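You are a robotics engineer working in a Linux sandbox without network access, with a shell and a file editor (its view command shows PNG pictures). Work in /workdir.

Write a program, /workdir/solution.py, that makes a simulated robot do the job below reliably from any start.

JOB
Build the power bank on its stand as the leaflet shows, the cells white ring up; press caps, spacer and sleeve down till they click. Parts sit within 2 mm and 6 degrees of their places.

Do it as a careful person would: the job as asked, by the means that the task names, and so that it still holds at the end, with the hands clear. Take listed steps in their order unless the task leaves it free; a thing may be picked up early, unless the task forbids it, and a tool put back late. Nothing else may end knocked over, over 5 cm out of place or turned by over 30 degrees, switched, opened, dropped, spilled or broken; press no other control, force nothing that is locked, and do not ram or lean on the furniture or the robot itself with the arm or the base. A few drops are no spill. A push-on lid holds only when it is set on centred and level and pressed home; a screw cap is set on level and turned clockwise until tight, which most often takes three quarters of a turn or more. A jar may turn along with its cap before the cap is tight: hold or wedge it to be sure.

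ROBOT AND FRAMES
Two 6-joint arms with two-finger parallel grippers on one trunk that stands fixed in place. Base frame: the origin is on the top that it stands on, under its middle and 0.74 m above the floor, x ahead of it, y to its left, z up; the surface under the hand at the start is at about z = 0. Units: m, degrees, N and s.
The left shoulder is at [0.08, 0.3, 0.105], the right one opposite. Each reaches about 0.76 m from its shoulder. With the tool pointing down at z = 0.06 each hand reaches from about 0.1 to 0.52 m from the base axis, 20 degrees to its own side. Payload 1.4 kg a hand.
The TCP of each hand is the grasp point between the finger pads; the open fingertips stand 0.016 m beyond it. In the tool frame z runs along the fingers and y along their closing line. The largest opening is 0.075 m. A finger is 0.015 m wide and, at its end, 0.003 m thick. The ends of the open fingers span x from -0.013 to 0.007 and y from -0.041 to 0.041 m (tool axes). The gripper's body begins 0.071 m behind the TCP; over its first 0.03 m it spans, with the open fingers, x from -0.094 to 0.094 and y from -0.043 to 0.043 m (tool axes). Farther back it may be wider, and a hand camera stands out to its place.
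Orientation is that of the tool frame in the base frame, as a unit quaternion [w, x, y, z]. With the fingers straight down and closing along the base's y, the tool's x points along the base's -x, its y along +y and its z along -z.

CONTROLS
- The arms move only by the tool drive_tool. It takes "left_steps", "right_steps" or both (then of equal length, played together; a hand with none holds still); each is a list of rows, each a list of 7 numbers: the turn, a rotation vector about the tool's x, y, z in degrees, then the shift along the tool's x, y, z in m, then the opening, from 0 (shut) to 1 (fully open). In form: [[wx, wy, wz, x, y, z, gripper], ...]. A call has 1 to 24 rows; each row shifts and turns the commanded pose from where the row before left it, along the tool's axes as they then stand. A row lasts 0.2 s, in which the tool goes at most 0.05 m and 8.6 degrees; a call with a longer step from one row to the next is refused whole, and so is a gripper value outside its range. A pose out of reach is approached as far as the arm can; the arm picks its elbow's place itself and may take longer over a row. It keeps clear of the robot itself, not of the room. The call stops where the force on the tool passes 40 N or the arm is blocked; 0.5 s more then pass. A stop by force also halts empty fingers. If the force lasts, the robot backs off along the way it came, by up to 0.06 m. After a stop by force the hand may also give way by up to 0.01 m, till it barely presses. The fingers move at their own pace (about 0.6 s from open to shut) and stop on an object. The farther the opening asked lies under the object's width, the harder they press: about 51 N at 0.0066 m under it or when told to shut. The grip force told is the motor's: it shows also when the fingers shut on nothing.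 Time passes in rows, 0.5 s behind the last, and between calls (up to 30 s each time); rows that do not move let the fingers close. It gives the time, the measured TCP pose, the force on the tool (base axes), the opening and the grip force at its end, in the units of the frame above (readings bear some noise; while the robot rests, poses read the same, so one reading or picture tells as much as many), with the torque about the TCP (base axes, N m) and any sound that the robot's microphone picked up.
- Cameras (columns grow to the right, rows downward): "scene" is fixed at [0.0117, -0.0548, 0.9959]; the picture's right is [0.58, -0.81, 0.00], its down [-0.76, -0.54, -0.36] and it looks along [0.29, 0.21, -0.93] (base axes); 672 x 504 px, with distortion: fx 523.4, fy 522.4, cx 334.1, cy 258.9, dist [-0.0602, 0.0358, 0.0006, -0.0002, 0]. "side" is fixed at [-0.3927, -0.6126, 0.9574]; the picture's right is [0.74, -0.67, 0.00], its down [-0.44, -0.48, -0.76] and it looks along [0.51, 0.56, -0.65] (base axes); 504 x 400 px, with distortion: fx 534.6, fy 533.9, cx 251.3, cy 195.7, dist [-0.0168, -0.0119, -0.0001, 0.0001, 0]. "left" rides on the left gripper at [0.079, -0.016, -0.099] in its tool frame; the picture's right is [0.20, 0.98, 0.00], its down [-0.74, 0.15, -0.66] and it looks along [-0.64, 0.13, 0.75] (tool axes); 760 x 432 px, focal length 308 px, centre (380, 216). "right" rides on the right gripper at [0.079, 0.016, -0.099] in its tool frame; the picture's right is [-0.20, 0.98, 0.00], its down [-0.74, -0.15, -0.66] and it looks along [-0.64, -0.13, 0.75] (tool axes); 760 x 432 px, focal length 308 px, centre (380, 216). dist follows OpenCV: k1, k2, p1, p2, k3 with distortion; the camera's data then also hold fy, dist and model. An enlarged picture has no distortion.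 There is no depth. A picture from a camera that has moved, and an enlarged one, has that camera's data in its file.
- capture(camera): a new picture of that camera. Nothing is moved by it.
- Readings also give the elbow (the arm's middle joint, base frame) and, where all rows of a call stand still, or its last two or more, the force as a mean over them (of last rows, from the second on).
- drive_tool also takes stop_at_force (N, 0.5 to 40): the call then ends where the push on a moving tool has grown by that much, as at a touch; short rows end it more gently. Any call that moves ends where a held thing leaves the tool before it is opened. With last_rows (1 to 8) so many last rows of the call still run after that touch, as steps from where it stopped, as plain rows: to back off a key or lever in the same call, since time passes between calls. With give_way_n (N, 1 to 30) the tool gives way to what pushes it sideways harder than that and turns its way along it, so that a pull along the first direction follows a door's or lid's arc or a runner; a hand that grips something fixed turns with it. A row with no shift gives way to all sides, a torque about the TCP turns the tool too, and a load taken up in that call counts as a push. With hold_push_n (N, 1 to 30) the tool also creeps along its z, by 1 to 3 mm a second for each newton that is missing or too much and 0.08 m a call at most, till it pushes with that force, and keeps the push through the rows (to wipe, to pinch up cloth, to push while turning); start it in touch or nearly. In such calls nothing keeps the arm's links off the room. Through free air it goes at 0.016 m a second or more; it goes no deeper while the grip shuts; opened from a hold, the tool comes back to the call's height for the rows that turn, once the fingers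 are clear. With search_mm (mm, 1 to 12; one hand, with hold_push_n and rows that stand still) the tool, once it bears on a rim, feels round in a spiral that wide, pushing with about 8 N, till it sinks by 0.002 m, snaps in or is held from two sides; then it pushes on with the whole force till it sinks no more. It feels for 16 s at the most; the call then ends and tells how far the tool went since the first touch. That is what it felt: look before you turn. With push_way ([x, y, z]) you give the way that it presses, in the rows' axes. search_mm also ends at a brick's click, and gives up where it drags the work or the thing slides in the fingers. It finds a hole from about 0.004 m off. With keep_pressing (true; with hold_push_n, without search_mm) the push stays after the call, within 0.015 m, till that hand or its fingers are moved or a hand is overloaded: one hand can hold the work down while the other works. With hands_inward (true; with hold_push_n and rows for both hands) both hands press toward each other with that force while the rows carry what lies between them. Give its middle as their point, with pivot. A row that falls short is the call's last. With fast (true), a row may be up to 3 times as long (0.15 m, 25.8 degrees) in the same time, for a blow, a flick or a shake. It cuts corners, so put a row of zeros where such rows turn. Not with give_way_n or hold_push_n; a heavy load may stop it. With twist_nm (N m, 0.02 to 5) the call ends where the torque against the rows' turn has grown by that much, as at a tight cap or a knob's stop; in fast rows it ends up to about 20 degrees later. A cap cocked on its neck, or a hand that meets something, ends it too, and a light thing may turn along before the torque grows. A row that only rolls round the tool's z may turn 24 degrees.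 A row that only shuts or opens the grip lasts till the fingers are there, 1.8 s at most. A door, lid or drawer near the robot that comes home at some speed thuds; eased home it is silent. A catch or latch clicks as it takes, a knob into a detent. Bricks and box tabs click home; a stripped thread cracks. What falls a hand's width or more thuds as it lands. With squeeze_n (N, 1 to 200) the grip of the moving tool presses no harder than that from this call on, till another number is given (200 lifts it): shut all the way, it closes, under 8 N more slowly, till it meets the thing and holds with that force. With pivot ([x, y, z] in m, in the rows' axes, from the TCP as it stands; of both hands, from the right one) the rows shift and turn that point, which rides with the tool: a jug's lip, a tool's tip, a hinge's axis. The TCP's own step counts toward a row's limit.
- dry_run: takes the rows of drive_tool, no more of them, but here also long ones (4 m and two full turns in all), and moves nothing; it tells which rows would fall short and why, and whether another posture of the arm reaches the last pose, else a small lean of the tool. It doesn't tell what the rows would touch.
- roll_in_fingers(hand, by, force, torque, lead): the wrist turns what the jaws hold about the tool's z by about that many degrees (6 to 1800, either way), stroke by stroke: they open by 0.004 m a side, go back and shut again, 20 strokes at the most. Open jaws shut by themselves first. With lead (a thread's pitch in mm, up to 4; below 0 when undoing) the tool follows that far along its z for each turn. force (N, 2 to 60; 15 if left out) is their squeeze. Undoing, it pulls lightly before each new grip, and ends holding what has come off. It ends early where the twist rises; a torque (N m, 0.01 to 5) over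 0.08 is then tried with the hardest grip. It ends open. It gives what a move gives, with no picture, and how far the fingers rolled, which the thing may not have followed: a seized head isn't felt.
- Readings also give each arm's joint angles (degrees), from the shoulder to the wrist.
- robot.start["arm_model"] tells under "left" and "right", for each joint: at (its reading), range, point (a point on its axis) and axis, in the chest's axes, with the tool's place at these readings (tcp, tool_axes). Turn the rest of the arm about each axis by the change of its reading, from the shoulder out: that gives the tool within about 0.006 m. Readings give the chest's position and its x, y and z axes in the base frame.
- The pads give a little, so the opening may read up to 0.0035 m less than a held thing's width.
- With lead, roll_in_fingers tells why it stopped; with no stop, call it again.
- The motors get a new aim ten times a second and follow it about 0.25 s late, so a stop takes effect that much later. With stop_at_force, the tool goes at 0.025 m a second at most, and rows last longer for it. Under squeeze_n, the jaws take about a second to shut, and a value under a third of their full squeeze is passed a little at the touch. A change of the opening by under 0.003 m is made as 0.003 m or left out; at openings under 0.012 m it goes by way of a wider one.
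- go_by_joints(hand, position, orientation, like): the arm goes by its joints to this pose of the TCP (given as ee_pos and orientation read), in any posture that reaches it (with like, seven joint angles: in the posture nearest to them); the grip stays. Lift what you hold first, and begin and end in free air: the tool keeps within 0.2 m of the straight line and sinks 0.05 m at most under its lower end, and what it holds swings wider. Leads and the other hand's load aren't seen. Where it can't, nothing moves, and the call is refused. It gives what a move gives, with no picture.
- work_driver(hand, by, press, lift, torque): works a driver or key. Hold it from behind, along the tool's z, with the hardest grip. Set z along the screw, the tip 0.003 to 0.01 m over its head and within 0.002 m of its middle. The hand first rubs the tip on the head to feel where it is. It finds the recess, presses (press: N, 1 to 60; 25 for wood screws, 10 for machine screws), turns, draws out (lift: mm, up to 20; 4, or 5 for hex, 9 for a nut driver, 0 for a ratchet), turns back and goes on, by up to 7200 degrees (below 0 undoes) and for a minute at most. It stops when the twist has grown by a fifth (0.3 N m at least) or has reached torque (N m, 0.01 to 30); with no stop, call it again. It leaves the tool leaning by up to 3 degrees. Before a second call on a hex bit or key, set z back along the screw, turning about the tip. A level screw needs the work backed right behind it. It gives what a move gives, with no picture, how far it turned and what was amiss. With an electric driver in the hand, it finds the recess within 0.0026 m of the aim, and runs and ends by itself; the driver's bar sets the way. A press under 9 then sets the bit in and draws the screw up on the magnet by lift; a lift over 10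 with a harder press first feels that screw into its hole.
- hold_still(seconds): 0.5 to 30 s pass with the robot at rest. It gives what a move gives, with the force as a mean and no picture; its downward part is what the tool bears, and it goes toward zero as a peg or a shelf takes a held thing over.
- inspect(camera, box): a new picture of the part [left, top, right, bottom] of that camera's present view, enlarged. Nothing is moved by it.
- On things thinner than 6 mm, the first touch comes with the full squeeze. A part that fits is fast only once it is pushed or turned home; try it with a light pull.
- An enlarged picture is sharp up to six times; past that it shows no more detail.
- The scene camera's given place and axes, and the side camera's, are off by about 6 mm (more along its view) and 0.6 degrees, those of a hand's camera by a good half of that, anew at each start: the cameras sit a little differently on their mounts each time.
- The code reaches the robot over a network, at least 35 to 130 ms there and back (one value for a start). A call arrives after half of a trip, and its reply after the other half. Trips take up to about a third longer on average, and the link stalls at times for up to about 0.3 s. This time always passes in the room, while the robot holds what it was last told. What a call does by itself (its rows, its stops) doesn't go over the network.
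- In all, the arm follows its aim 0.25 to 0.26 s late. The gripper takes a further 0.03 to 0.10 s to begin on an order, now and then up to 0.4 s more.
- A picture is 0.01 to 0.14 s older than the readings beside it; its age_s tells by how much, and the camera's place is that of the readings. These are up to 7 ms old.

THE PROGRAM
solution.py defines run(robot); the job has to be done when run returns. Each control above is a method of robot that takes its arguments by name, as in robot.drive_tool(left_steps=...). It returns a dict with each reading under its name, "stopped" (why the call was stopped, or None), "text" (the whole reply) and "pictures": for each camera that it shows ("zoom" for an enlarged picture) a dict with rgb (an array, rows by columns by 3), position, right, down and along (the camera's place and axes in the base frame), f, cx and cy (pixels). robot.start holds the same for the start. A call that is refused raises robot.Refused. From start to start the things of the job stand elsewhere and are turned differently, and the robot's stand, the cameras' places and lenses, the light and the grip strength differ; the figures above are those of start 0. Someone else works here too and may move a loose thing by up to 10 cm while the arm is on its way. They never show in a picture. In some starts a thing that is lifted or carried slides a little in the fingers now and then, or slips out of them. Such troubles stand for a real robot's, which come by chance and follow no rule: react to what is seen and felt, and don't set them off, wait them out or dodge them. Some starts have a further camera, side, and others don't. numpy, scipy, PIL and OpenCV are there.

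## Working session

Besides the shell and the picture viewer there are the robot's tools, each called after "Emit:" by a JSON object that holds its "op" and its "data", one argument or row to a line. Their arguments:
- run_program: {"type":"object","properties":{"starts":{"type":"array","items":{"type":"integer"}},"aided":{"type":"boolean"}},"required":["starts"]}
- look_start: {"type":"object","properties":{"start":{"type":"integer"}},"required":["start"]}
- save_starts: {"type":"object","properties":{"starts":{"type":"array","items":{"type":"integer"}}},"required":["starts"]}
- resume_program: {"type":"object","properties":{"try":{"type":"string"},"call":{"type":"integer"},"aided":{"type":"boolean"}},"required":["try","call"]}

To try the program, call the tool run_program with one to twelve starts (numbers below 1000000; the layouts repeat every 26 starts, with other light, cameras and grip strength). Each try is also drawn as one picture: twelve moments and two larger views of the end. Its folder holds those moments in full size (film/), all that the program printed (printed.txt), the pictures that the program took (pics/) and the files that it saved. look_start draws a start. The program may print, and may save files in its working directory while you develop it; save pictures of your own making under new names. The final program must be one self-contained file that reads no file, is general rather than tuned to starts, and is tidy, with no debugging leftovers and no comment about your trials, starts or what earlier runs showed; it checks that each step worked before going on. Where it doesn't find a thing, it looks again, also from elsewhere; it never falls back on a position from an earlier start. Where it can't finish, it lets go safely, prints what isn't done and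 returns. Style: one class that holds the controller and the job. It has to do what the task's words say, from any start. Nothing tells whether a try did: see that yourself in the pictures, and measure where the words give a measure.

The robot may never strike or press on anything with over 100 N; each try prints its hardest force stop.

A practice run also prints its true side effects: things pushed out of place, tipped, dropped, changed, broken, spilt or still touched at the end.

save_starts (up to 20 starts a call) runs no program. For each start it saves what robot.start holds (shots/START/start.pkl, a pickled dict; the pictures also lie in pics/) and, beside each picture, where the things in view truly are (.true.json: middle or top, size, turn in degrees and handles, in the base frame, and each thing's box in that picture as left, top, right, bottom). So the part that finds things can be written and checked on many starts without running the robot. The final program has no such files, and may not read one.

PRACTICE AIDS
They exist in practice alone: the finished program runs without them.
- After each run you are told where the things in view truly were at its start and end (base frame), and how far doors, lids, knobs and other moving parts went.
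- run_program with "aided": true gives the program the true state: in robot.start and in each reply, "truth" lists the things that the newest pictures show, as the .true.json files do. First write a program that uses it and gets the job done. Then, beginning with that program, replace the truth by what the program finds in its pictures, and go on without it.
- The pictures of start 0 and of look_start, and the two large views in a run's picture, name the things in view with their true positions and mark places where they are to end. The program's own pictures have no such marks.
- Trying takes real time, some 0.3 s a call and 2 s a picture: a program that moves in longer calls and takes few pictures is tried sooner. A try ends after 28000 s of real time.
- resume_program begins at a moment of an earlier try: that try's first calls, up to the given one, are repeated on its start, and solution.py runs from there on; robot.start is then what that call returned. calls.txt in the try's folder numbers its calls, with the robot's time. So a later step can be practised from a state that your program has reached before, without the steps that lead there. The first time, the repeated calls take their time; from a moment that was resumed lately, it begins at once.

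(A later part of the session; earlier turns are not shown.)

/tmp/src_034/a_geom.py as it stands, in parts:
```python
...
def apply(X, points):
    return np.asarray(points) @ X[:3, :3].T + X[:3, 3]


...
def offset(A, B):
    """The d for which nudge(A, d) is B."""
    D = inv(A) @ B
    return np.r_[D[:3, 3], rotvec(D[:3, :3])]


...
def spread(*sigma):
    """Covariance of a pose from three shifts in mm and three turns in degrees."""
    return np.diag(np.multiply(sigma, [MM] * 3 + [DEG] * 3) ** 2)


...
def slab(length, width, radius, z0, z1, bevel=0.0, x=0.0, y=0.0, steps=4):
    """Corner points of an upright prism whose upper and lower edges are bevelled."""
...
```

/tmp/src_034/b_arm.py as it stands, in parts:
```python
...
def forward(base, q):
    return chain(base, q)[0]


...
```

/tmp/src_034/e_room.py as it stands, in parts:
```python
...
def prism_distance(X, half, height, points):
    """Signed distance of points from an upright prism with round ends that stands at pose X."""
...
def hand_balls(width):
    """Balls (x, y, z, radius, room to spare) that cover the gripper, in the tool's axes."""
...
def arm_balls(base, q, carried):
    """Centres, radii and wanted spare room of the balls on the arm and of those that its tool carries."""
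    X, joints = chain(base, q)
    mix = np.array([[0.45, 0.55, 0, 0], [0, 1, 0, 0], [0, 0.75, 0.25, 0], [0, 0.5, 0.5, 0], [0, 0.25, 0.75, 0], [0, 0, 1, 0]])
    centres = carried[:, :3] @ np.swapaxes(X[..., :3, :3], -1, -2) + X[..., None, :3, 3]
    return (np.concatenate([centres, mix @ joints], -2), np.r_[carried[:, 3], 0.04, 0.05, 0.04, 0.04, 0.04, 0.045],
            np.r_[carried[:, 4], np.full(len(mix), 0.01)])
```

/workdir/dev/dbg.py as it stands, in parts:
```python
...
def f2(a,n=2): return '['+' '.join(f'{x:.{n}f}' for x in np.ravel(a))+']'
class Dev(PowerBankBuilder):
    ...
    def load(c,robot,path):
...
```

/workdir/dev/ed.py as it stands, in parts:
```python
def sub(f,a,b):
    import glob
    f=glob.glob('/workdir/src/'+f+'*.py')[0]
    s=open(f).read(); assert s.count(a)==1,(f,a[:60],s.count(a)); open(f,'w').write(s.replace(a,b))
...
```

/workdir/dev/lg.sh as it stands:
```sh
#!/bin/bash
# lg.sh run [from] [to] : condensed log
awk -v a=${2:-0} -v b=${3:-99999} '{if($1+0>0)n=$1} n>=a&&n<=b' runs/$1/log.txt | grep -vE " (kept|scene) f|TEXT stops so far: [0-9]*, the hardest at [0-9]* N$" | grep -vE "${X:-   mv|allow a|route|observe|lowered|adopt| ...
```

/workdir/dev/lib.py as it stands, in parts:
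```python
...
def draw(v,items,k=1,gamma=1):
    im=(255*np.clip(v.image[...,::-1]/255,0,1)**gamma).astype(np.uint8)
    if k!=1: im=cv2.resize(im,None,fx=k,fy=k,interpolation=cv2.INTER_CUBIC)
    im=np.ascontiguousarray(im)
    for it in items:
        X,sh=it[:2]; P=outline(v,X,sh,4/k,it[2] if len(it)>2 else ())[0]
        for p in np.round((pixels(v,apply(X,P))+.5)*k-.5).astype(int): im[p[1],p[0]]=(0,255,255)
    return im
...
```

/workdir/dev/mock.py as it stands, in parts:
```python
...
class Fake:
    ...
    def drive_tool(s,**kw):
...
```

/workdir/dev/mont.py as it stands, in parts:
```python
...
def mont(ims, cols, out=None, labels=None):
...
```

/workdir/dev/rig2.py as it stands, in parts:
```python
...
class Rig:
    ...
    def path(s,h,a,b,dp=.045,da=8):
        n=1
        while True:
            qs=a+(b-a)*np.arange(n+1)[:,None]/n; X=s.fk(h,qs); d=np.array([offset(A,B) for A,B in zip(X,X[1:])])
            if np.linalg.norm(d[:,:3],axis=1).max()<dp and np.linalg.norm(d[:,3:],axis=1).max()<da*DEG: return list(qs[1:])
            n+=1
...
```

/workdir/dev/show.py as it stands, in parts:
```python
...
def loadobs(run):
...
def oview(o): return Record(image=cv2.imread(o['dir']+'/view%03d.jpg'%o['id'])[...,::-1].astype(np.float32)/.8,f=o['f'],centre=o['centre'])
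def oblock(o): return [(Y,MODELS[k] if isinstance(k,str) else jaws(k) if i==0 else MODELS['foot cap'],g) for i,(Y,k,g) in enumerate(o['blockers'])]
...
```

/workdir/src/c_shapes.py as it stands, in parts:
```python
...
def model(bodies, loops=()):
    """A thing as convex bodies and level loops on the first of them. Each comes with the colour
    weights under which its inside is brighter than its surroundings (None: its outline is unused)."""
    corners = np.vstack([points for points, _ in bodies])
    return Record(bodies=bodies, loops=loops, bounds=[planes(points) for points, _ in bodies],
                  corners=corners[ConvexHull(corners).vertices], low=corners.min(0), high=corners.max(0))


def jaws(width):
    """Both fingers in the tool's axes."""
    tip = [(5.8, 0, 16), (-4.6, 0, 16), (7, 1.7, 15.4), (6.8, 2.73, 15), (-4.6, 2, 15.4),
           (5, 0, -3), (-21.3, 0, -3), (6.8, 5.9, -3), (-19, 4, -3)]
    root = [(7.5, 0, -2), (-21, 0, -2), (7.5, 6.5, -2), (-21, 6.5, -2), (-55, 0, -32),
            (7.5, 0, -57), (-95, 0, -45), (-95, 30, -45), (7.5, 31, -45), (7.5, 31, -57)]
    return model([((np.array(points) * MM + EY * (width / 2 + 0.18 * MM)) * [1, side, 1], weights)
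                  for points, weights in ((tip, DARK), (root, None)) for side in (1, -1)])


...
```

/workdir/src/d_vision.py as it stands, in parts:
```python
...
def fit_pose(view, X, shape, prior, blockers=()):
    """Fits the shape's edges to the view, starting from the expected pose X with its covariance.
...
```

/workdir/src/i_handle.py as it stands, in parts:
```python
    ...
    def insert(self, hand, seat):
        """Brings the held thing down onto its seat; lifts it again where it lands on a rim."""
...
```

```bash
cd /workdir; export OMP_NUM_THREADS=1; cat > /tmp/a.py <<'E'
import sys; sys.path.insert(0,'/workdir/dev')
from ana import *
def moves(run):
    f=open(f'/workdir/runs/{run}/moves.pkl','rb'); M=[]
    while 1:
        try: M.append(pickle.load(f))
        except EOFError: return M
for run,n in (('036_start9',515),('036_start17',485),('036_start5',468),('036_start5',473)):
    M=moves(run); m=[x for x in M if x['n']==n][0]; o=[x for x in M if x['n']<n and x['hand']!=m['hand']][-1]
    base=BASES[m['hand']]
    print(run,n,'q',f2(m['r1']/DEG,0),'aim',f2(m['aims'][-1]/DEG,0),'other',f2(o['r1']/DEG,0))
    hb=hand_balls(.04); c,r,s=arm_balls(base,m['r1'],hb)
    print(' tcp',f2(forward(base,m['r1'])[:3,3]*1e3,0),'cam',f2(apply(forward(base,m['r1']),[.079,0,-.099])*1e3,0))
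    for X,rad,h in FIXTURES:
        d=prism_distance(X,(rad,rad),h,c)-r; k=d.argmin(); print('  fix',f2(X[:2,3]),rad,'%.0f'%(d[k]*1e3),k,f2(hb[k]*1e3,0) if k<len(hb) else '')
    c2,r2,_=arm_balls(BASES[o['hand']],o['r1'],ROUGH_HAND); d=np.linalg.norm(c[:,None]-c2,axis=2)-r[:,None]-r2; i,j=np.unravel_index(d.argmin(),d.shape); print('  mate %.0f'%(d.min()*1e3),i,j,f2(c[i]*1e3,0),f2(c2[j]*1e3,0),len(hb))
E
python3 /tmp/a.py;  X="allow a|adopt|route|   mv|observe" W=150 dev/lg.sh 036_start17 410 530 | grep -E "misfit|TROUB|press|snap"; X="allow a|adopt|route|   mv" W=150 dev/lg.sh 036_start5 330 378 | grep -v lowered
```

```text
036_start9 515 q [84 45 -60 87 -5 19] aim [85 46 -60 87 -6 21] other [30 -8 13 82 0 -0]
 tcp [108 159 169] cam [63 63 239]
  fix [0.00 0.00] 0.05 186 1 [4 21 14 2 0]
  fix [0.00 0.00] 0.025 29 54 
  fix [0.06 0.30] 0.08 48 2 [-11 22 6 2 0]
  fix [0.06 -0.30] 0.08 36 51 
  mate 32 14 6 [105 227 242] [60 300 249] 51
036_start17 485 q [90 22 -1 54 1 13] aim [89 25 4 48 -0 11] other [0 -8 13 82 -0 0]
 tcp [51 89 73] cam [34 -10 150]
  fix [0.00 0.00] 0.05 55 1 [4 21 14 2 0]
  fix [0.00 0.00] 0.025 -22 44 [79 12 -99 20 5]
  fix [0.06 0.30] 0.08 48 14 [-80 34 -50 14 4]
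  fix [0.06 -0.30] 0.08 54 51 
  mate 118 36 6 [44 151 156] [61 300 249] 51
036_start5 468 q [-14 -6 35 71 4 11] aim [-14 -2 45 76 -5 -5] other [-60 -7 12 83 -0 -0]
 tcp [212 284 72] cam [157 306 184]
  fix [0.00 0.00] 0.05 273 30 [-3 -31 -32 11 3]
  fix [0.00 0.00] 0.025 231 52 
  fix [0.06 0.30] 0.08 20 43 [79 -12 -99 20 5]
  fix [0.06 -0.30] 0.08 464 31 [-80 -34 -50 14 4]
  mate 484 54 7 [171 273 334] [53 -288 367] 51
036_start5 473 q [-13 -4 39 80 -2 4] aim [-14 -2 45 76 -5 -5] other [-60 -7 12 83 -0 -0]
 tcp [153 275 78] cam [126 292 200]
  fix [0.00 0.00] 0.05 243 30 [-3 -31 -32 11 3]
  fix [0.00 0.00] 0.025 231 52 
  fix [0.06 0.30] 0.08 8 18 [4 -21 14 2 0]
  fix [0.06 -0.30] 0.08 452 31 [-80 -34 -50 14 4]
  mate 486 54 7 [176 273 323] [53 -288 367] 51
422 misfit top cap [-0.4 -0.1 4.1 0.3 -0.1 0.1] F [1.0]
423 misfit top cap [0.1 -0.6 3.5 0.3 -0.1 -0.1] F [2.1]
424 misfit top cap [0.1 0.1 4.0 0.3 -0.1 0.0] F [4.7]
425 misfit top cap [0.2 -0.7 3.3 0.1 0.1 -0.1] F [5.4]
426 misfit top cap [0.5 -0.5 3.6 -0.1 0.3 0.0] F [7.5]
427 misfit top cap [0.5 -0.5 3.0 -0.2 0.4 0.0] F [8.2]
428 misfit top cap [-0.2 0.1 3.6 -0.1 0.2 0.1] F [8.2]
440 misfit top cap [0.3 -0.5 4.0 0.1 -0.1 0.6] F [1.5]
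441 misfit top cap [0.1 -0.2 3.4 0.1 0.1 0.6] F [3.1]
442 misfit top cap [0.8 -0.4 3.2 -0.1 0.3 0.5] F [4.8]
443 misfit top cap [0.1 -0.3 3.0 -0.3 0.4 0.6] F [6.0]
444 misfit top cap [0.9 -1.3 3.0 -0.5 0.7 0.4] F [7.5]
445 misfit top cap [0.8 -0.5 2.8 -0.5 0.7 0.5] F [7.3]
446 misfit top cap [1.2 -1.0 2.8 -0.8 0.9 0.4] F [9.1]
447 misfit top cap [0.3 -0.0 3.5 -0.6 0.8 0.6] F [9.1]
465 misfit top cap [0.2 -0.8 3.8 0.0 0.0 0.0] F [0.5]
466 misfit top cap [0.2 -0.8 3.8 0.0 0.0 0.0] F [2.9]
467 misfit top cap [0.1 -0.6 3.2 0.0 0.2 0.0] F [4.2]
468 misfit top cap [-0.1 -0.5 2.9 -0.2 0.2 0.1] F [5.0]
469 misfit top cap [-0.2 -0.5 3.2 -0.5 0.5 0.1] F [7.0]
470 misfit top cap [-0.3 -0.6 2.7 -0.7 0.8 0.1] F [8.0]
471 misfit top cap [-0.3 -0.7 2.4 -0.9 0.9 0.2] F [10.1]
472 misfit top cap [-0.4 -0.3 3.5 -0.7 0.8 0.2] F [10.1]
473 TROUBLE the top cap does not go in
485 TROUBLE the right arm was stopped: out of reach
510 misfit top cap [0.7 -0.5 5.2 0.4 -0.5 0.3] F [0.4]
511 misfit top cap [0.0 -0.4 2.2 -0.0 -0.0 0.4] F [1.5]
512 misfit top cap [0.4 -0.9 1.6 -0.1 0.0 0.3] F [3.2]
513 misfit top cap [0.4 0.0 2.3 -0.1 -0.4 0.4] F [3.2]
516 misfit top cap [-0.2 -0.2 1.6 -0.1 -0.0 -0.2] F []
522 press 7.93 9.60 127.12
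523 press 15.86 11.60 127.03
524 press 23.80 15.60 126.29
525 press 31.73 18.00 125.55
   TEXT heard: snap
526 press 39.66 21.30 125.08
333 observe sleeve left f358 NO m0.48 s0.76 [-1.1 -0.2 0.3 -0.2 -1.0 -0.3]
333 observe sleeve left f358 NO m0.47 s0.81 [-1.1 -0.2 0.4 -0.2 -0.9 -0.3]
334 observe sleeve left f307 NO m0.31 s0.84 [-1.5 -0.5 4.8 1.0 -4.0 -0.7]
336 observe sleeve left f358 NO m0.58 s0.77 [-1.2 0.0 0.2 -0.1 -0.1 0.1]
336 observe sleeve left f358 OK m0.76 s0.76 [-1.3 -0.0 1.0 0.2 -0.1 0.0]
337 observe sleeve left f307 OK m0.71 s0.77 [-1.2 0.2 0.3 0.0 -0.0 0.3]
337 TROUBLE the sleeve sits badly in the fingers
340 observe sleeve left f358 OK m0.74 s0.82 [-1.3 -0.1 0.9 0.2 0.0 -0.0]
340 observe sleeve left f358 OK m0.75 s0.81 [-1.3 -0.1 0.9 0.2 0.0 0.0]
345 observe sleeve left f307 OK m0.92 s0.96 [1.8 0.4 0.6 -0.1 -0.0 0.0]
345 PLAN sleeve [113 68 0] left lean 0 z 48 cost 0.4 seat 0/-1
347 observe sleeve left f307 OK m0.91 s0.98 [-0.9 -0.5 -0.0 0.2 0.1 -0.2]
349 observe sleeve left f474 OK m0.88 s1.00 [0.0 -0.1 -0.4 0.1 0.1 0.0]
351 width sleeve 29.10
354 observe sleeve left f360 NO m0.43 s0.76 [-0.4 0.3 0.4 0.2 -1.2 0.1]
354 observe sleeve left f360 NO m0.34 s0.81 [-0.3 0.1 1.6 0.2 -4.2 -0.4]
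355 observe sleeve left f307 NO m0.32 s0.79 [-4.7 0.2 2.9 0.4 13.3 0.4]
357 observe sleeve left f360 NO m0.48 s0.76 [-0.3 0.1 -0.4 0.0 -0.9 -0.1]
357 observe sleeve left f360 NO m0.60 s0.74 [-0.1 0.6 -4.8 -1.1 1.1 0.5]
358 observe sleeve left f307 NO m0.35 s0.80 [-4.7 0.2 2.9 0.4 13.3 0.4]
358 TROUBLE the sleeve sits badly in the fingers
361 observe sleeve left f360 OK m0.74 s0.80 [-0.6 0.1 0.6 0.5 -0.2 -0.1]
361 observe sleeve left f360 OK m0.74 s0.80 [-0.6 0.1 0.6 0.5 -0.2 -0.1]
366 observe sleeve left f307 OK m0.90 s0.98 [1.6 2.2 0.2 0.3 -0.2 0.5]
366 PLAN sleeve [113 69 0] left lean 20 z 48 cost 2.2 seat 0/1
368 observe sleeve left f307 OK m0.92 s0.84 [1.2 0.7 -1.2 0.2 0.0 0.1]
370 observe sleeve left f510 OK m0.88 s0.86 [2.1 0.2 -0.1 0.3 -0.7 -0.1]
372 width sleeve 29.10
376 observe sleeve left f378 OK m0.97 s0.76 [-1.3 -0.2 1.2 -0.5 0.5 -0.1]
377 observe bridge left f307 OK m1.00 s0.21 [-0.3 0.9 -2.4 0.5 0.2 0.2]
377 observe stand left f307 OK m0.99 s0.16 [1.6 1.0 -1.4 0.5 -0.1 0.0]
377 observe board left f307 OK m0.92 s0.68 [0.1 -0.2 -0.3 0.4 0.1 -0.1]
```

```bash
cd /workdir; export OMP_NUM_THREADS=1; cat dev/show.py; X="allow a|adopt|route|   mv" W=150 dev/lg.sh 036_start17 412 428 | head -40; python3 dev/show.py 036_start17 428,513 "cols=1,gamma=.7"
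```

```text
from ana import *
def loadobs(run):
    O=[]
    with open(sorted(glob.glob(f'/workdir/runs/{run}*/obs.pkl'),key=len)[0] if '/' not in run else run+'/obs.pkl','rb') as f:
        while True:
            try: O.append(pickle.load(f))
            except EOFError: break
    d=os.path.dirname(f.name)
    for o in O: o['dir']=d
    return O
def oview(o): return Record(image=cv2.imread(o['dir']+'/view%03d.jpg'%o['id'])[...,::-1].astype(np.float32)/.8,f=o['f'],centre=o['centre'])
def oblock(o): return [(Y,MODELS[k] if isinstance(k,str) else jaws(k) if i==0 else MODELS['foot cap'],g) for i,(Y,k,g) in enumerate(o['blockers'])]
def show(run,ns,cols=2,k=1,gamma=.7,lines=True,out='/workdir/v/a.png',crop=None):
    O=loadobs(run); ims=[]
    for n in ns:
        L=[o for o in O if o['n']==n and o['kind'] in MODELS]; v=oview(L[0]); L=[o for o in L if o['id']==L[0]['id']]
        im=draw(v,[],k,gamma)
        for o in L if lines else []:
            X=o['fit'].pose if o['fit'] else o['Z']; P=outline(v,X,MODELS[o['kind']],5/k,oblock(o))[0]
            for p in np.round((pixels(v,apply(X,P))+.5)*k-.5).astype(int): im[p[1],p[0]]=(0,255,255) if o['good'] else (0,0,255)
        if crop: im=im[int(crop[1]*k):int(crop[3]*k),int(crop[0]*k):int(crop[2]*k)]
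        ims.append(im)
    mont(ims,cols,out,ns)
if __name__=='__main__':
    a=sys.argv; show(a[1],[int(x) for x in a[2].split(',')],**eval('dict(%s)'%(a[3] if len(a)>3 else '')))
412 observe top cap left f633 OK m0.76 s0.86 [0.4 -0.1 0.5 -0.0 0.2 0.0]
412 observe top cap left f633 NO m0.58 s0.86 [2.5 -0.0 0.3 -0.1 1.0 0.1]
413 observe sleeve left f307 OK m0.91 s0.64 [1.4 0.9 -1.4 0.0 0.1 -0.0]
413 observe stand left f307 OK m1.00 s0.16 [0.8 -0.1 0.0 0.0 -0.1 -0.1]
415 observe top cap left f473 OK m0.85 s0.87 [-0.1 -0.0 -0.1 0.1 -0.2 0.0]
415 observe top cap left f473 OK m0.85 s0.87 [-0.0 0.0 -0.2 0.1 -0.3 -0.0]
415 observe sleeve left f473 OK m0.75 s0.27 [0.2 -0.5 0.1 -0.2 -0.2 -0.1]
415 observe stand left f473 OK m0.72 s0.24 [0.2 -0.1 -0.7 0.2 -0.1 -0.1]
415 align top cap [-0.47 -1.43 -0.00 -0.15 -0.20 -0.15] 1.62
417 observe top cap left f473 OK m0.85 s0.87 [0.1 0.0 -0.1 0.0 -0.1 -0.0]
417 observe top cap left f473 OK m0.85 s0.87 [0.2 0.0 -0.2 0.0 -0.1 -0.0]
417 observe sleeve left f473 OK m0.76 s0.27 [0.8 -0.2 0.2 0.0 0.1 -0.0]
417 observe stand left f473 OK m0.69 s0.25 [-0.2 -0.1 0.2 0.1 0.1 -0.1]
417 align top cap [-1.00 -1.17 0.00 0.03 -0.08 -0.13] 1.62
419 observe top cap left f473 OK m0.90 s0.87 [-0.1 -0.0 0.1 -0.0 0.0 0.0]
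419 observe top cap left f473 OK m0.89 s0.87 [-0.2 -0.0 0.1 -0.0 0.1 0.0]
419 observe sleeve left f473 OK m0.73 s0.32 [0.5 -1.1 0.4 -0.0 0.1 0.1]
419 observe stand left f473 OK m0.69 s0.23 [-0.0 0.2 -0.2 0.1 0.0 -0.2]
419 align top cap [0.69 0.84 0.00 0.46 -0.32 0.22] 1.23
421 observe top cap left f473 OK m0.92 s0.87 [-0.0 -0.0 0.0 -0.0 0.0 -0.0]
421 observe sleeve left f473 OK m0.78 s0.33 [0.1 0.1 0.1 0.0 -0.0 -0.0]
421 observe stand left f473 OK m0.71 s0.25 [0.1 0.0 -0.3 0.1 -0.0 -0.2]
421 align top cap [-0.40 0.03 0.00 0.36 -0.11 -0.03] 0.40
422 misfit top cap [-0.4 -0.1 4.1 0.3 -0.1 0.1] F [1.0]
423 misfit top cap [0.1 -0.6 3.5 0.3 -0.1 -0.1] F [2.1]
424 misfit top cap [0.1 0.1 4.0 0.3 -0.1 0.0] F [4.7]
425 misfit top cap [0.2 -0.7 3.3 0.1 0.1 -0.1] F [5.4]
426 misfit top cap [0.5 -0.5 3.6 -0.1 0.3 0.0] F [7.5]
427 misfit top cap [0.5 -0.5 3.0 -0.2 0.4 0.0] F [8.2]
428 observe top cap left f473 OK m0.88 s0.87 [0.1 0.0 -0.1 -0.1 -0.1 0.0]
428 observe top cap left f473 OK m0.88 s0.86 [0.3 0.0 -0.2 -0.1 -0.2 -0.0]
428 observe sleeve left f473 OK m1.00 s0.21 [0.6 -0.7 -0.6 -0.0 0.2 -0.0]
428 observe stand left f473 OK m0.93 s0.21 [0.0 0.0 -0.7 0.2 -0.0 -0.0]
428 misfit top cap [-0.2 0.1 3.6 -0.1 0.2 0.1] F [8.2]
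```

View /workdir/v/a.png

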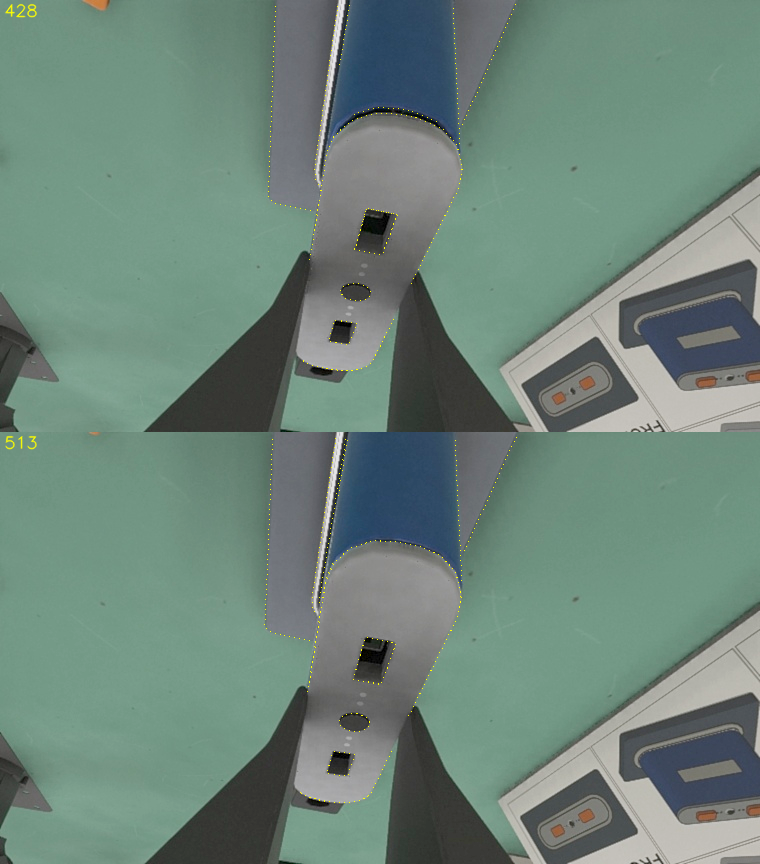

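```bash
cd /workdir; sed -n 426,431p runs/036_start17/calls.txt | cut -c1-200; cat > solution.py <<'E'
import sys; sys.path.insert(0,'/workdir/dev')
from dbg import *
def run(robot):
    def tell(r):
        for t in r.get('truth',[]):
            if t['name'] in('grey top cap','blue metal sleeve'): print(t['name'],t['centre'],t['foot_top_z'],t['yaw'],t.get('tilt'))
    def shot(n):
        r=robot.capture(camera='left'); cv2.imwrite(n+'.png',r['pictures']['left']['rgb'][...,::-1]); tell(r)
    shot('a')
    r=robot.drive_tool(left_steps=[[0]*7]*2,hold_push_n=10,search_mm=3)
    print([l for l in r['text'].split('\n') if not l.startswith(('right_','chest','truth'))])
    shot('b')
E
```

```text
426 716.8 s drive_tool
427 717.7 s drive_tool
428 717.8 s inspect
429 719.7 s drive_tool
430 721.4 s drive_tool
431 721.5 s inspect
```

Emit:
{"op": "resume_program", "data": {
  "try": "036_start17",
  "call": 428,
  "aided": true
}}

```text
start 17: the program ran to its end; ended at 736 s after 3 calls; force stops 0; side effects: bank sleeve is still touched; bank top is still touched; picture: runs/037_start17/film.png
truly, at the start (base frame, m): steel assembly stand middle [0.316, 0.056, 0.009], turned -85.0 degrees; copper contact plate middle [0.292, 0.254, 0.015], turned -80.0 degrees; purple round cell middle [0.364, -0.271, 0.033], turned 102.0 degrees; purple round cell middle [0.215, -0.145, 0.033], turned 77.0 degrees; purple round cell middle [0.173, -0.006, 0.033], turned -48.0 degrees; purple round cell middle [0.204, -0.066, 0.033], turned 178.0 degrees; purple round cell middle [0.471, -0.191, 0.033], turned -58.0 degrees; red cell bridge middle [0.431, 0.077, 0.008], turned 57.0 degrees; green charger board middle [0.402, 0.275, 0.018], turned -80.0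 degrees; black foot cap middle [0.237, 0.244, 0.018], turned -80.0 degrees; white cell spacer middle [0.109, -0.146, 0.011], turned 47.0 degrees; blue metal sleeve middle [0.428, -0.094, 0.015], turned -85.0 degrees; grey top cap middle [0.083, 0.078, 0.004], turned 81.0 degrees; orange dust cap middle [0.132, -0.053, 0.005], turned -57.0 degrees; orange dust cap middle [0.206, 0.057, 0.005], turned -15.0 degrees; long parts board middle [0.319, 0.259, 0.007], turned -80.0 degrees
truly, at the end (base frame, m): steel assembly stand middle [0.316, 0.056, 0.009], turned -85.0 degrees; copper contact plate middle [0.316, 0.056, 0.021], turned 96.0 degrees; purple round cell middle [0.312, 0.098, 0.055], turned -147.0 degrees; purple round cell middle [0.32, 0.014, 0.054], turned -121.0 degrees; purple round cell middle [0.318, 0.035, 0.054], turned 152.0 degrees; purple round cell middle [0.314, 0.077, 0.055], turned 6.0 degrees; red cell bridge middle [0.316, 0.057, 0.087], turned 96.0 degrees; green charger board middle [0.316, 0.056, 0.095], turned -84.0 degrees; black foot cap middle [0.316, 0.056, 0.019], turned 95.0 degrees; white cell spacer middle [0.316, 0.056, 0.032], turned 96.0 degrees; blue metal sleeve middle [0.316, 0.056, 0.062], turned -85.0 degrees; grey top cap middle [0.316, 0.056, 0.108], turned 96.0 degrees; orange dust cap middle [0.132, -0.053, 0.005], turned -57.0 degrees; orange dust cap middle [0.206, 0.057, 0.005], turned -15.0 degrees; teal phone back middle [0.324, -0.49, 0.031], turned -90.0 degrees; new socket board middle [0.289, -0.355, 0.015], turned -90.0 degrees
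blue metal sleeve [0.316, 0.056, 0.062] [0.019, 0.105] -85.0 0
grey top cap [0.316, 0.056, 0.108] [0.104, 0.112] 96.0 1
['clock: 735.3', 'left_ee_pos: [0.3165, 0.0638, 0.1208]', 'left_orientation: [0.109, 0.666, 0.726, -0.129]', 'left_contact_force: [0.5, 1.4, 11.1]', 'left_mean force: [-0.78, 1.94, 9.25]', 'left_torque: [0.03, 0.19, -0.06]', 'left_width: 0.0289', 'left_finger_force: 15.5', 'left_joint angles: [40.3, 12.2, 0.0, 91.2, 64.2, 74.8, -43.1]', 'left_elbow: [0.1181, 0.251, 0.363]', "left joints allow a turn about the tool's z of: [70.0, -170.0]", 'the left tool went since the first touch: [0.0001, 0.0, -0.0001]']
blue metal sleeve [0.316, 0.056, 0.062] [0.019, 0.105] -85.0 0
grey top cap [0.316, 0.056, 0.108] [0.104, 0.112] 96.0 1
```

```bash
cd /workdir; export OMP_NUM_THREADS=1; cat > /tmp/a.py <<'E'
import sys; sys.path.insert(0,'/workdir/dev')
from show import *
for run in ('036_start17','036_start9','036_start4','036_start5','033_start7'):
    O=loadobs(run); L=open(f'runs/{run}/log.txt').read().split('\n')
    last={}
    for l in L:
        w=l.split()
        if len(w)>3 and w[1]=='misfit' and w[2]=='top': last[int(w[0])]=l
    for o in O:
        if o['kind']=='top cap' and o['held'] and o['n'] in last and o['good']:
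            T=inv(o['fit'].pose)@o['blockers'][0][0]
            print(run,last.pop(o['n'])[:70],'tips',f2(apply(T,[(.0058,0,.016),(-.0046,0,.016)])[:,[0,2]]*1e3,1))
E
python3 /tmp/a.py
```

```text
036_start17 428 misfit top cap [-0.2 0.1 3.6 -0.1 0.2 0.1] F [8.2] tips [-5.4 0.6 4.4 4.0]
036_start17 447 misfit top cap [0.3 -0.0 3.5 -0.6 0.8 0.6] F [9.1] tips [-5.3 0.5 4.5 4.0]
036_start17 472 misfit top cap [-0.4 -0.3 3.5 -0.7 0.8 0.2] F [10.1] tips [-5.4 0.6 4.4 4.0]
036_start17 513 misfit top cap [0.4 0.0 2.3 -0.1 -0.4 0.4] F [3.2] tips [-5.3 2.4 4.5 5.9]
036_start9 394 misfit top cap [0.8 0.5 2.8 -1.4 1.0 0.0] F [8.5] tips [-6.9 1.1 3.5 1.1]
036_start9 408 misfit top cap [0.7 0.4 2.8 -1.1 0.7 -0.1] F [9.2] tips [-6.9 1.0 3.5 1.0]
036_start9 422 misfit top cap [0.0 0.2 3.0 -0.7 0.5 -0.0] F [8.2] tips [-6.9 1.1 3.5 1.0]
036_start9 453 misfit top cap [-0.7 0.2 2.0 2.9 -0.3 -0.0] F [7.0] tips [-5.8 3.0 4.6 3.2]
036_start4 361 misfit top cap [0.3 -0.6 2.1 -0.3 0.6 0.1] F [2.2] tips [-5.2 2.1 5.2 2.0]
036_start5 413 misfit top cap [-0.4 0.3 2.7 -1.7 0.1 0.1] F [3.5] tips [-8.2 5.5 1.5 1.9]
033_start7 368 misfit top cap [0.7 0.5 1.8 -0.5 0.3 0.3] F [0.3] tips [-4.3 3.1 5.5 6.7]
```

```bash
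cd /workdir; export OMP_NUM_THREADS=1; python3 dev/show.py 036_start5 333,354,357,376 "cols=2,gamma=.7"
```

```text
(no output)
```

View /workdir/v/a.png

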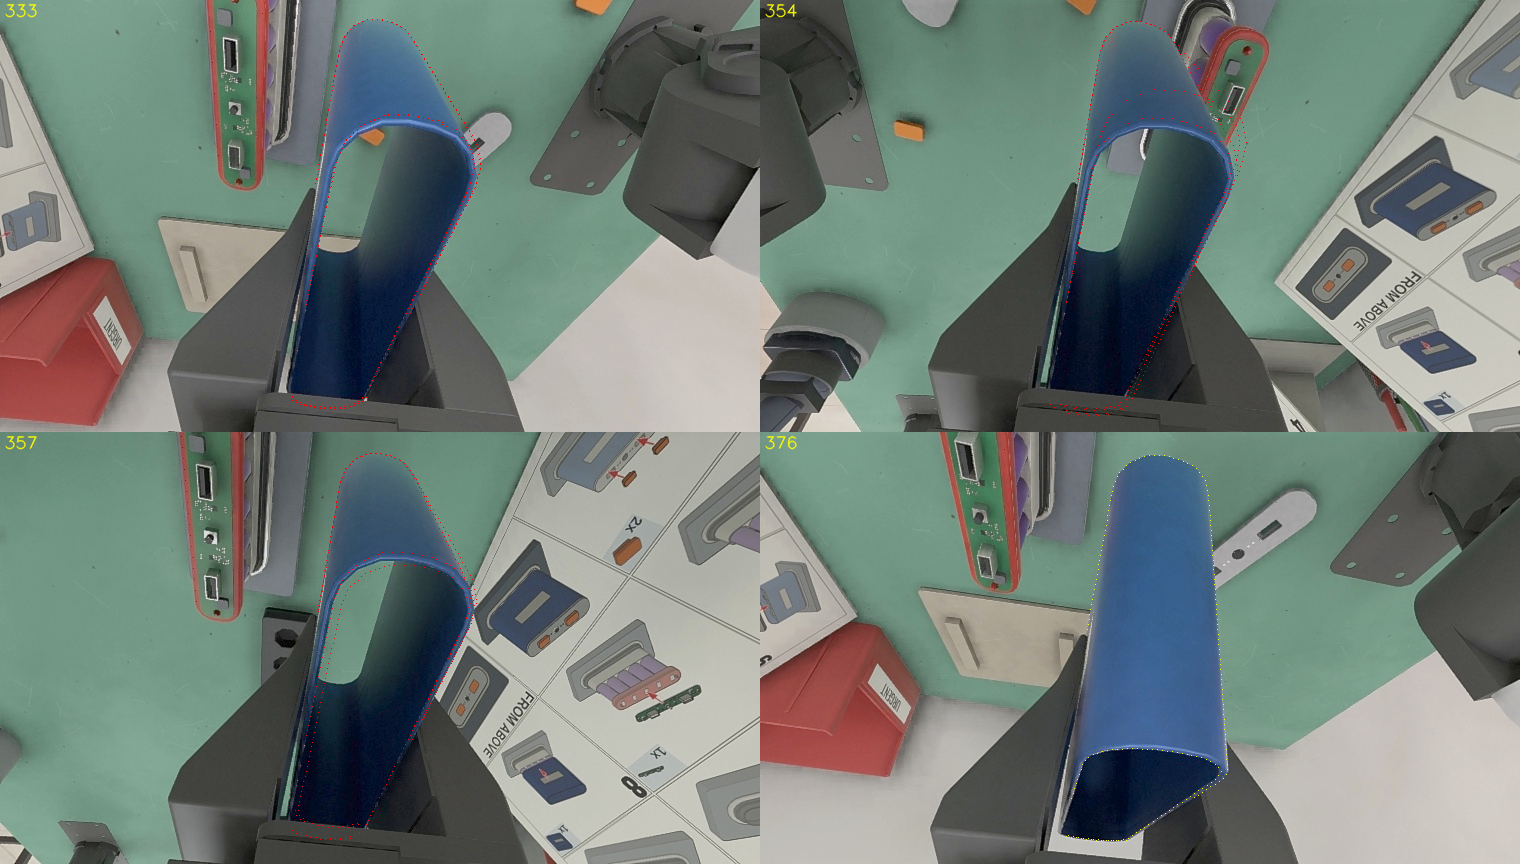

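```bash
cd /workdir; export OMP_NUM_THREADS=1; cat > /tmp/a.py <<'E'
import sys; sys.path.insert(0,'/workdir/dev')
from show import *
S=MODELS['sleeve']; plain=model(S.bodies[:1],S.loops)
ims=[]
for run in ('036_start5','036_start4','036_start9','036_start17'):
  seen=set()
  for o in loadobs(run):
    if o['kind']=='sleeve' and o['held'] and o['n'] not in seen:
        seen.add(o['n']); v=oview(o); B=oblock(o); out=[]
        for sh in (S,plain):
          for P in (1.5*SLIP*.16+spread(1.2,.6,1.2,1.2,1.8,.7),spread(2,1.5,2,2,3,1.5)):
            f=fit_pose(v,o['Z'],sh,P,B); out.append('%.2f'%f.match if f else '--')
        print(run[4:],o['n'],'was %.2f'%o['fit'].match,*out,f2(offset(o['Z'],f.pose)/U,1))
        if run=='036_start5' and o['n'] in(333,354): ims.append(draw(v,[(f.pose,plain,B)],2,.7)[:,500:1100])
mont(ims,2,'v/a.png',[333,354])
E
python3 /tmp/a.py | head -60
```

```text
start5 295 was 0.93 0.93 0.92 0.93 0.92 [-0.4 -2.3 -1.7 0.2 -0.7 -0.2]
start5 315 was 0.91 0.90 0.90 0.90 0.90 [3.6 -0.1 -0.6 -0.8 0.1 -0.3]
start5 318 was 0.95 0.93 0.93 0.93 0.93 [0.7 0.1 -0.7 0.4 -0.7 0.1]
start5 333 was 0.48 0.47 0.48 0.47 0.48 [-1.0 -0.2 0.2 -0.2 -1.0 -0.4]
start5 334 was 0.31 0.40 0.46 0.40 0.46 [-1.1 0.2 0.6 0.1 -1.1 -0.0]
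start5 336 was 0.58 0.67 0.46 0.67 0.46 [-1.1 -0.3 0.1 -0.3 -0.9 -0.5]
start5 337 was 0.71 0.70 0.49 0.70 0.49 [-1.1 0.2 0.2 0.0 -0.4 -0.0]
start5 340 was 0.74 0.71 0.71 0.71 0.71 [-1.4 -0.1 0.9 0.2 0.1 0.1]
start5 354 was 0.43 0.41 0.41 0.41 0.41 [-0.6 0.4 0.4 0.3 -1.1 0.3]
start5 355 was 0.32 0.46 0.46 0.46 0.46 [-0.6 0.3 0.9 0.4 -1.3 0.1]
start5 357 was 0.48 0.70 0.48 0.70 0.48 [-0.2 0.1 -0.5 -0.0 -0.9 -0.3]
start5 358 was 0.35 0.49 0.49 0.49 0.49 [-0.5 0.2 -0.3 0.0 -0.8 0.0]
start5 361 was 0.74 0.73 0.73 0.73 0.73 [-0.6 0.1 0.6 0.5 -0.2 -0.0]
start5 376 was 0.97 0.95 0.95 0.95 0.95 [-1.2 0.0 1.3 -0.4 0.4 0.1]
start5 379 was 0.99 0.93 0.92 0.93 0.92 [-0.0 -0.1 0.0 -0.1 -0.0 -0.0]
start5 381 was 0.98 0.93 0.93 0.93 0.93 [0.0 0.2 0.1 0.1 -0.1 0.2]
start5 383 was 0.99 0.93 0.93 0.93 0.93 [0.1 0.1 0.1 0.0 -0.1 0.1]
start5 385 was 0.98 0.83 0.84 0.83 0.84 [0.0 0.2 -0.3 -0.0 0.2 0.1]
start5 387 was 0.97 0.93 0.89 0.93 0.89 [0.3 0.3 0.1 0.1 -0.1 0.2]
start4 289 was 0.75 0.73 0.73 0.73 0.73 [-0.4 0.3 -1.4 -0.0 -1.5 -0.1]
start4 300 was 0.96 0.95 0.95 0.95 0.95 [-0.0 0.0 -0.1 0.2 -0.1 0.1]
start4 322 was 0.90 0.88 0.88 0.88 0.88 [-0.6 -0.3 0.3 0.1 0.3 -0.4]
start4 325 was 0.90 0.88 0.88 0.88 0.88 [-0.0 -0.1 -0.0 -0.1 0.1 -0.1]
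start4 327 was 0.91 0.87 0.87 0.87 0.87 [0.1 -0.1 -0.0 -0.1 -0.0 -0.1]
start4 329 was 0.90 0.87 0.86 0.87 0.86 [0.1 -0.1 0.1 -0.1 -0.1 -0.1]
start4 331 was 0.90 0.84 0.85 0.84 0.85 [-0.1 -0.2 0.0 -0.1 0.0 0.0]
start9 318 was 0.61 0.62 0.70 0.62 0.70 [2.6 0.5 3.1 0.5 -2.0 -0.1]
start9 336 was 0.98 0.90 0.90 0.90 0.90 [-3.1 0.3 2.1 -0.6 3.0 -0.0]
start9 339 was 0.97 0.93 0.93 0.93 0.93 [-0.2 0.1 -1.5 0.6 -0.9 -0.3]
start9 356 was 0.94 0.93 0.93 0.93 0.93 [-1.0 -0.2 -0.2 -0.1 0.3 -0.3]
start9 359 was 0.90 0.84 0.84 0.84 0.84 [-0.1 0.0 -0.1 -0.0 0.1 -0.1]
start9 361 was 0.91 0.87 0.86 0.87 0.86 [0.1 0.0 -0.1 -0.0 0.0 -0.0]
start9 363 was 0.91 0.84 0.84 0.84 0.84 [0.0 0.0 -0.1 -0.0 0.0 -0.1]
start9 365 was 0.89 0.86 0.83 0.86 0.83 [0.2 -0.3 0.1 -0.1 -0.1 -0.2]
start17 361 was 0.72 0.72 0.60 0.72 0.60 [0.6 0.5 -2.5 0.2 1.2 -0.0]
start17 364 was 0.97 0.94 0.95 0.94 0.95 [0.1 -0.0 -0.9 0.2 -0.2 0.1]
start17 380 was 0.79 0.75 0.75 0.75 0.75 [1.2 0.3 -0.4 -0.0 0.2 0.2]
start17 383 was 0.83 0.79 0.79 0.79 0.79 [0.1 0.3 0.1 0.1 -0.1 0.2]
start17 385 was 0.83 0.78 0.78 0.78 0.79 [-0.1 0.2 -0.0 0.1 0.1 0.1]
start17 387 was 0.81 0.81 0.81 0.81 0.81 [0.1 0.1 0.0 0.0 -0.1 0.1]
start17 390 was 0.83 0.80 0.80 0.81 0.81 [-0.1 0.2 -0.1 0.1 0.1 0.1]
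```

View /workdir/v/a.png

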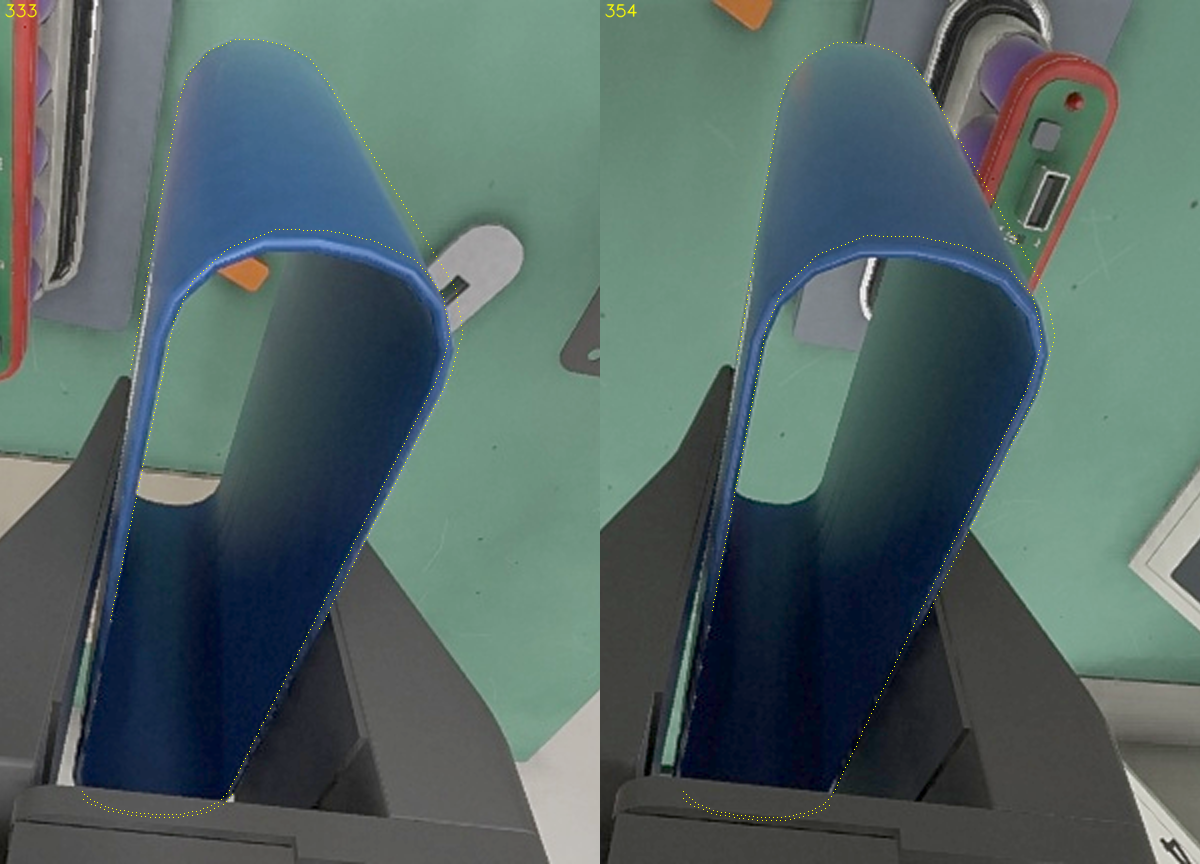

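```bash
cd /workdir; export OMP_NUM_THREADS=1; cat dev/ed.py; python3 - <<'E'
import sys; sys.path.insert(0,'dev')
from ed import *
sub('c','''    return model([((np.array(points) * MM + EY * (width / 2 + 0.18 * MM)) * [1, side, 1], weights)
                  for points, weights in ((tip, DARK), (root, None)) for side in (1, -1)])''','''    return model([((np.array(points) * MM + EY * (width / 2 + 0.18 * MM)) * [1, side, 1], weights)
                  for points, weights in ((tip, DARK), (root, None)) for side in (1, -1)] +
                 [(slab(104, 90, 1, -80, -56, x=-43, steps=1), None)])''')
sub('c','"""Both fingers in the tool\'s axes."""','"""Both fingers and the gripper\'s body in the tool\'s axes."""')
E
cat > /tmp/a.py <<'E'
import sys; sys.path.insert(0,'/workdir/dev')
from show import *
S=MODELS['sleeve']
V=[model(S.bodies,[(p,w) for p,_ in S.loops]) for w in (DARK,(0,0,-1),(.3,0,-1),(0,.3,-1))]
R={}
for run in ('036_start5','036_start4','036_start9','036_start17'):
  seen=set()
  for o in loadobs(run):
    if o['kind']=='sleeve' and o['n'] not in seen and o['fit'] and o['fit'].share>.3:
        seen.add(o['n']); v=oview(o); B=oblock(o); out=[]
        for sh in V:
            f=fit_pose(v,o['Z'] if o['held'] else o['fit'].pose,sh,1.5*SLIP*.16+spread(1.2,.6,1.2,1.2,1.8,.7),B); out.append(f.match if f else 0)
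        R.setdefault((o['held'],o['built']),[]).append(out)
        if min(out)<.75: print(run[4:],o['n'],o['held'],'was %.2f'%o['fit'].match,f2(out),f2(offset(o['Z'],f.pose)/U,1))
for k in R: print(k,len(R[k]),np.mean(R[k],0))
E
python3 /tmp/a.py | tail -32
```

```text
def sub(f,a,b):
    import glob
    f=glob.glob('/workdir/src/'+f+'*.py')[0]
    s=open(f).read(); assert s.count(a)==1,(f,a[:60],s.count(a)); open(f,'w').write(s.replace(a,b))
def between(f,a,z,b):
    """replace from the start of a up to (not including) z"""
    import glob
    f=glob.glob('/workdir/src/'+f+'*.py')[0]
    s=open(f).read(); assert s.count(a)==1,(f,a[:60],s.count(a)); i=s.index(a); j=s.index(z,i+1) if z else len(s); open(f,'w').write(s[:i]+b+s[j:])
start5 334 True was 0.31 [0.54 0.82 0.85 0.85] [-1.2 0.2 0.9 0.3 -0.1 0.2]
start5 354 True was 0.43 [0.48 0.73 0.73 0.73] [-0.8 0.4 0.5 0.5 -0.1 0.3]
start5 355 True was 0.32 [0.55 0.51 0.76 0.76] [-0.7 0.3 0.6 0.5 -0.1 0.2]
start5 358 True was 0.35 [0.59 0.82 0.81 0.81] [-0.7 0.2 0.6 0.4 -0.1 0.1]
start4 289 True was 0.75 [0.73 0.91 0.92 0.92] [-0.7 0.1 -2.2 -0.2 -0.2 -0.0]
start9 318 True was 0.61 [0.62 0.72 0.72 0.72] [2.6 0.4 3.8 0.4 -2.2 0.0]
start17 36 False was 0.65 [0.64 0.65 0.65 0.65] [6.7 13.0 -19.9 3.2 -3.2 -1.5]
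start17 361 True was 0.72 [0.72 0.83 0.83 0.83] [0.7 0.4 -3.4 0.1 0.1 -0.0]
start17 419 False was 0.73 [0.75 0.46 0.70 0.71] [1.4 -1.2 1.9 0.1 -0.7 -0.0]
start17 439 False was 0.81 [0.71 0.74 0.74 0.74] [1.4 -0.5 1.7 0.2 -0.9 -0.5]
start17 458 False was 0.71 [0.71 0.71 0.72 0.72] [1.0 -0.3 2.0 0.1 -0.8 0.1]
start17 460 False was 0.73 [0.30 0.75 0.77 0.77] [1.7 -0.5 2.8 0.4 -1.3 -0.3]
start17 464 False was 0.80 [0.64 0.62 0.64 0.62] [0.5 -0.7 0.0 -0.2 -0.3 -0.8]
start17 507 False was 0.74 [0.68 0.70 0.69 0.68] [0.6 -0.4 1.1 -0.1 -0.2 0.5]
start17 509 False was 0.74 [0.71 0.72 0.72 0.72] [1.5 0.1 1.1 0.2 -0.7 -0.4]
start17 558 False was 0.84 [0.69 0.69 0.69 0.69] [0.5 -0.5 -1.1 -0.8 -2.6 0.7]
(False, False) 36 [0.89  0.889 0.878 0.878]
(True, False) 41 [0.838 0.866 0.87  0.87 ]
(False, True) 23 [0.828 0.848 0.863 0.86 ]
```

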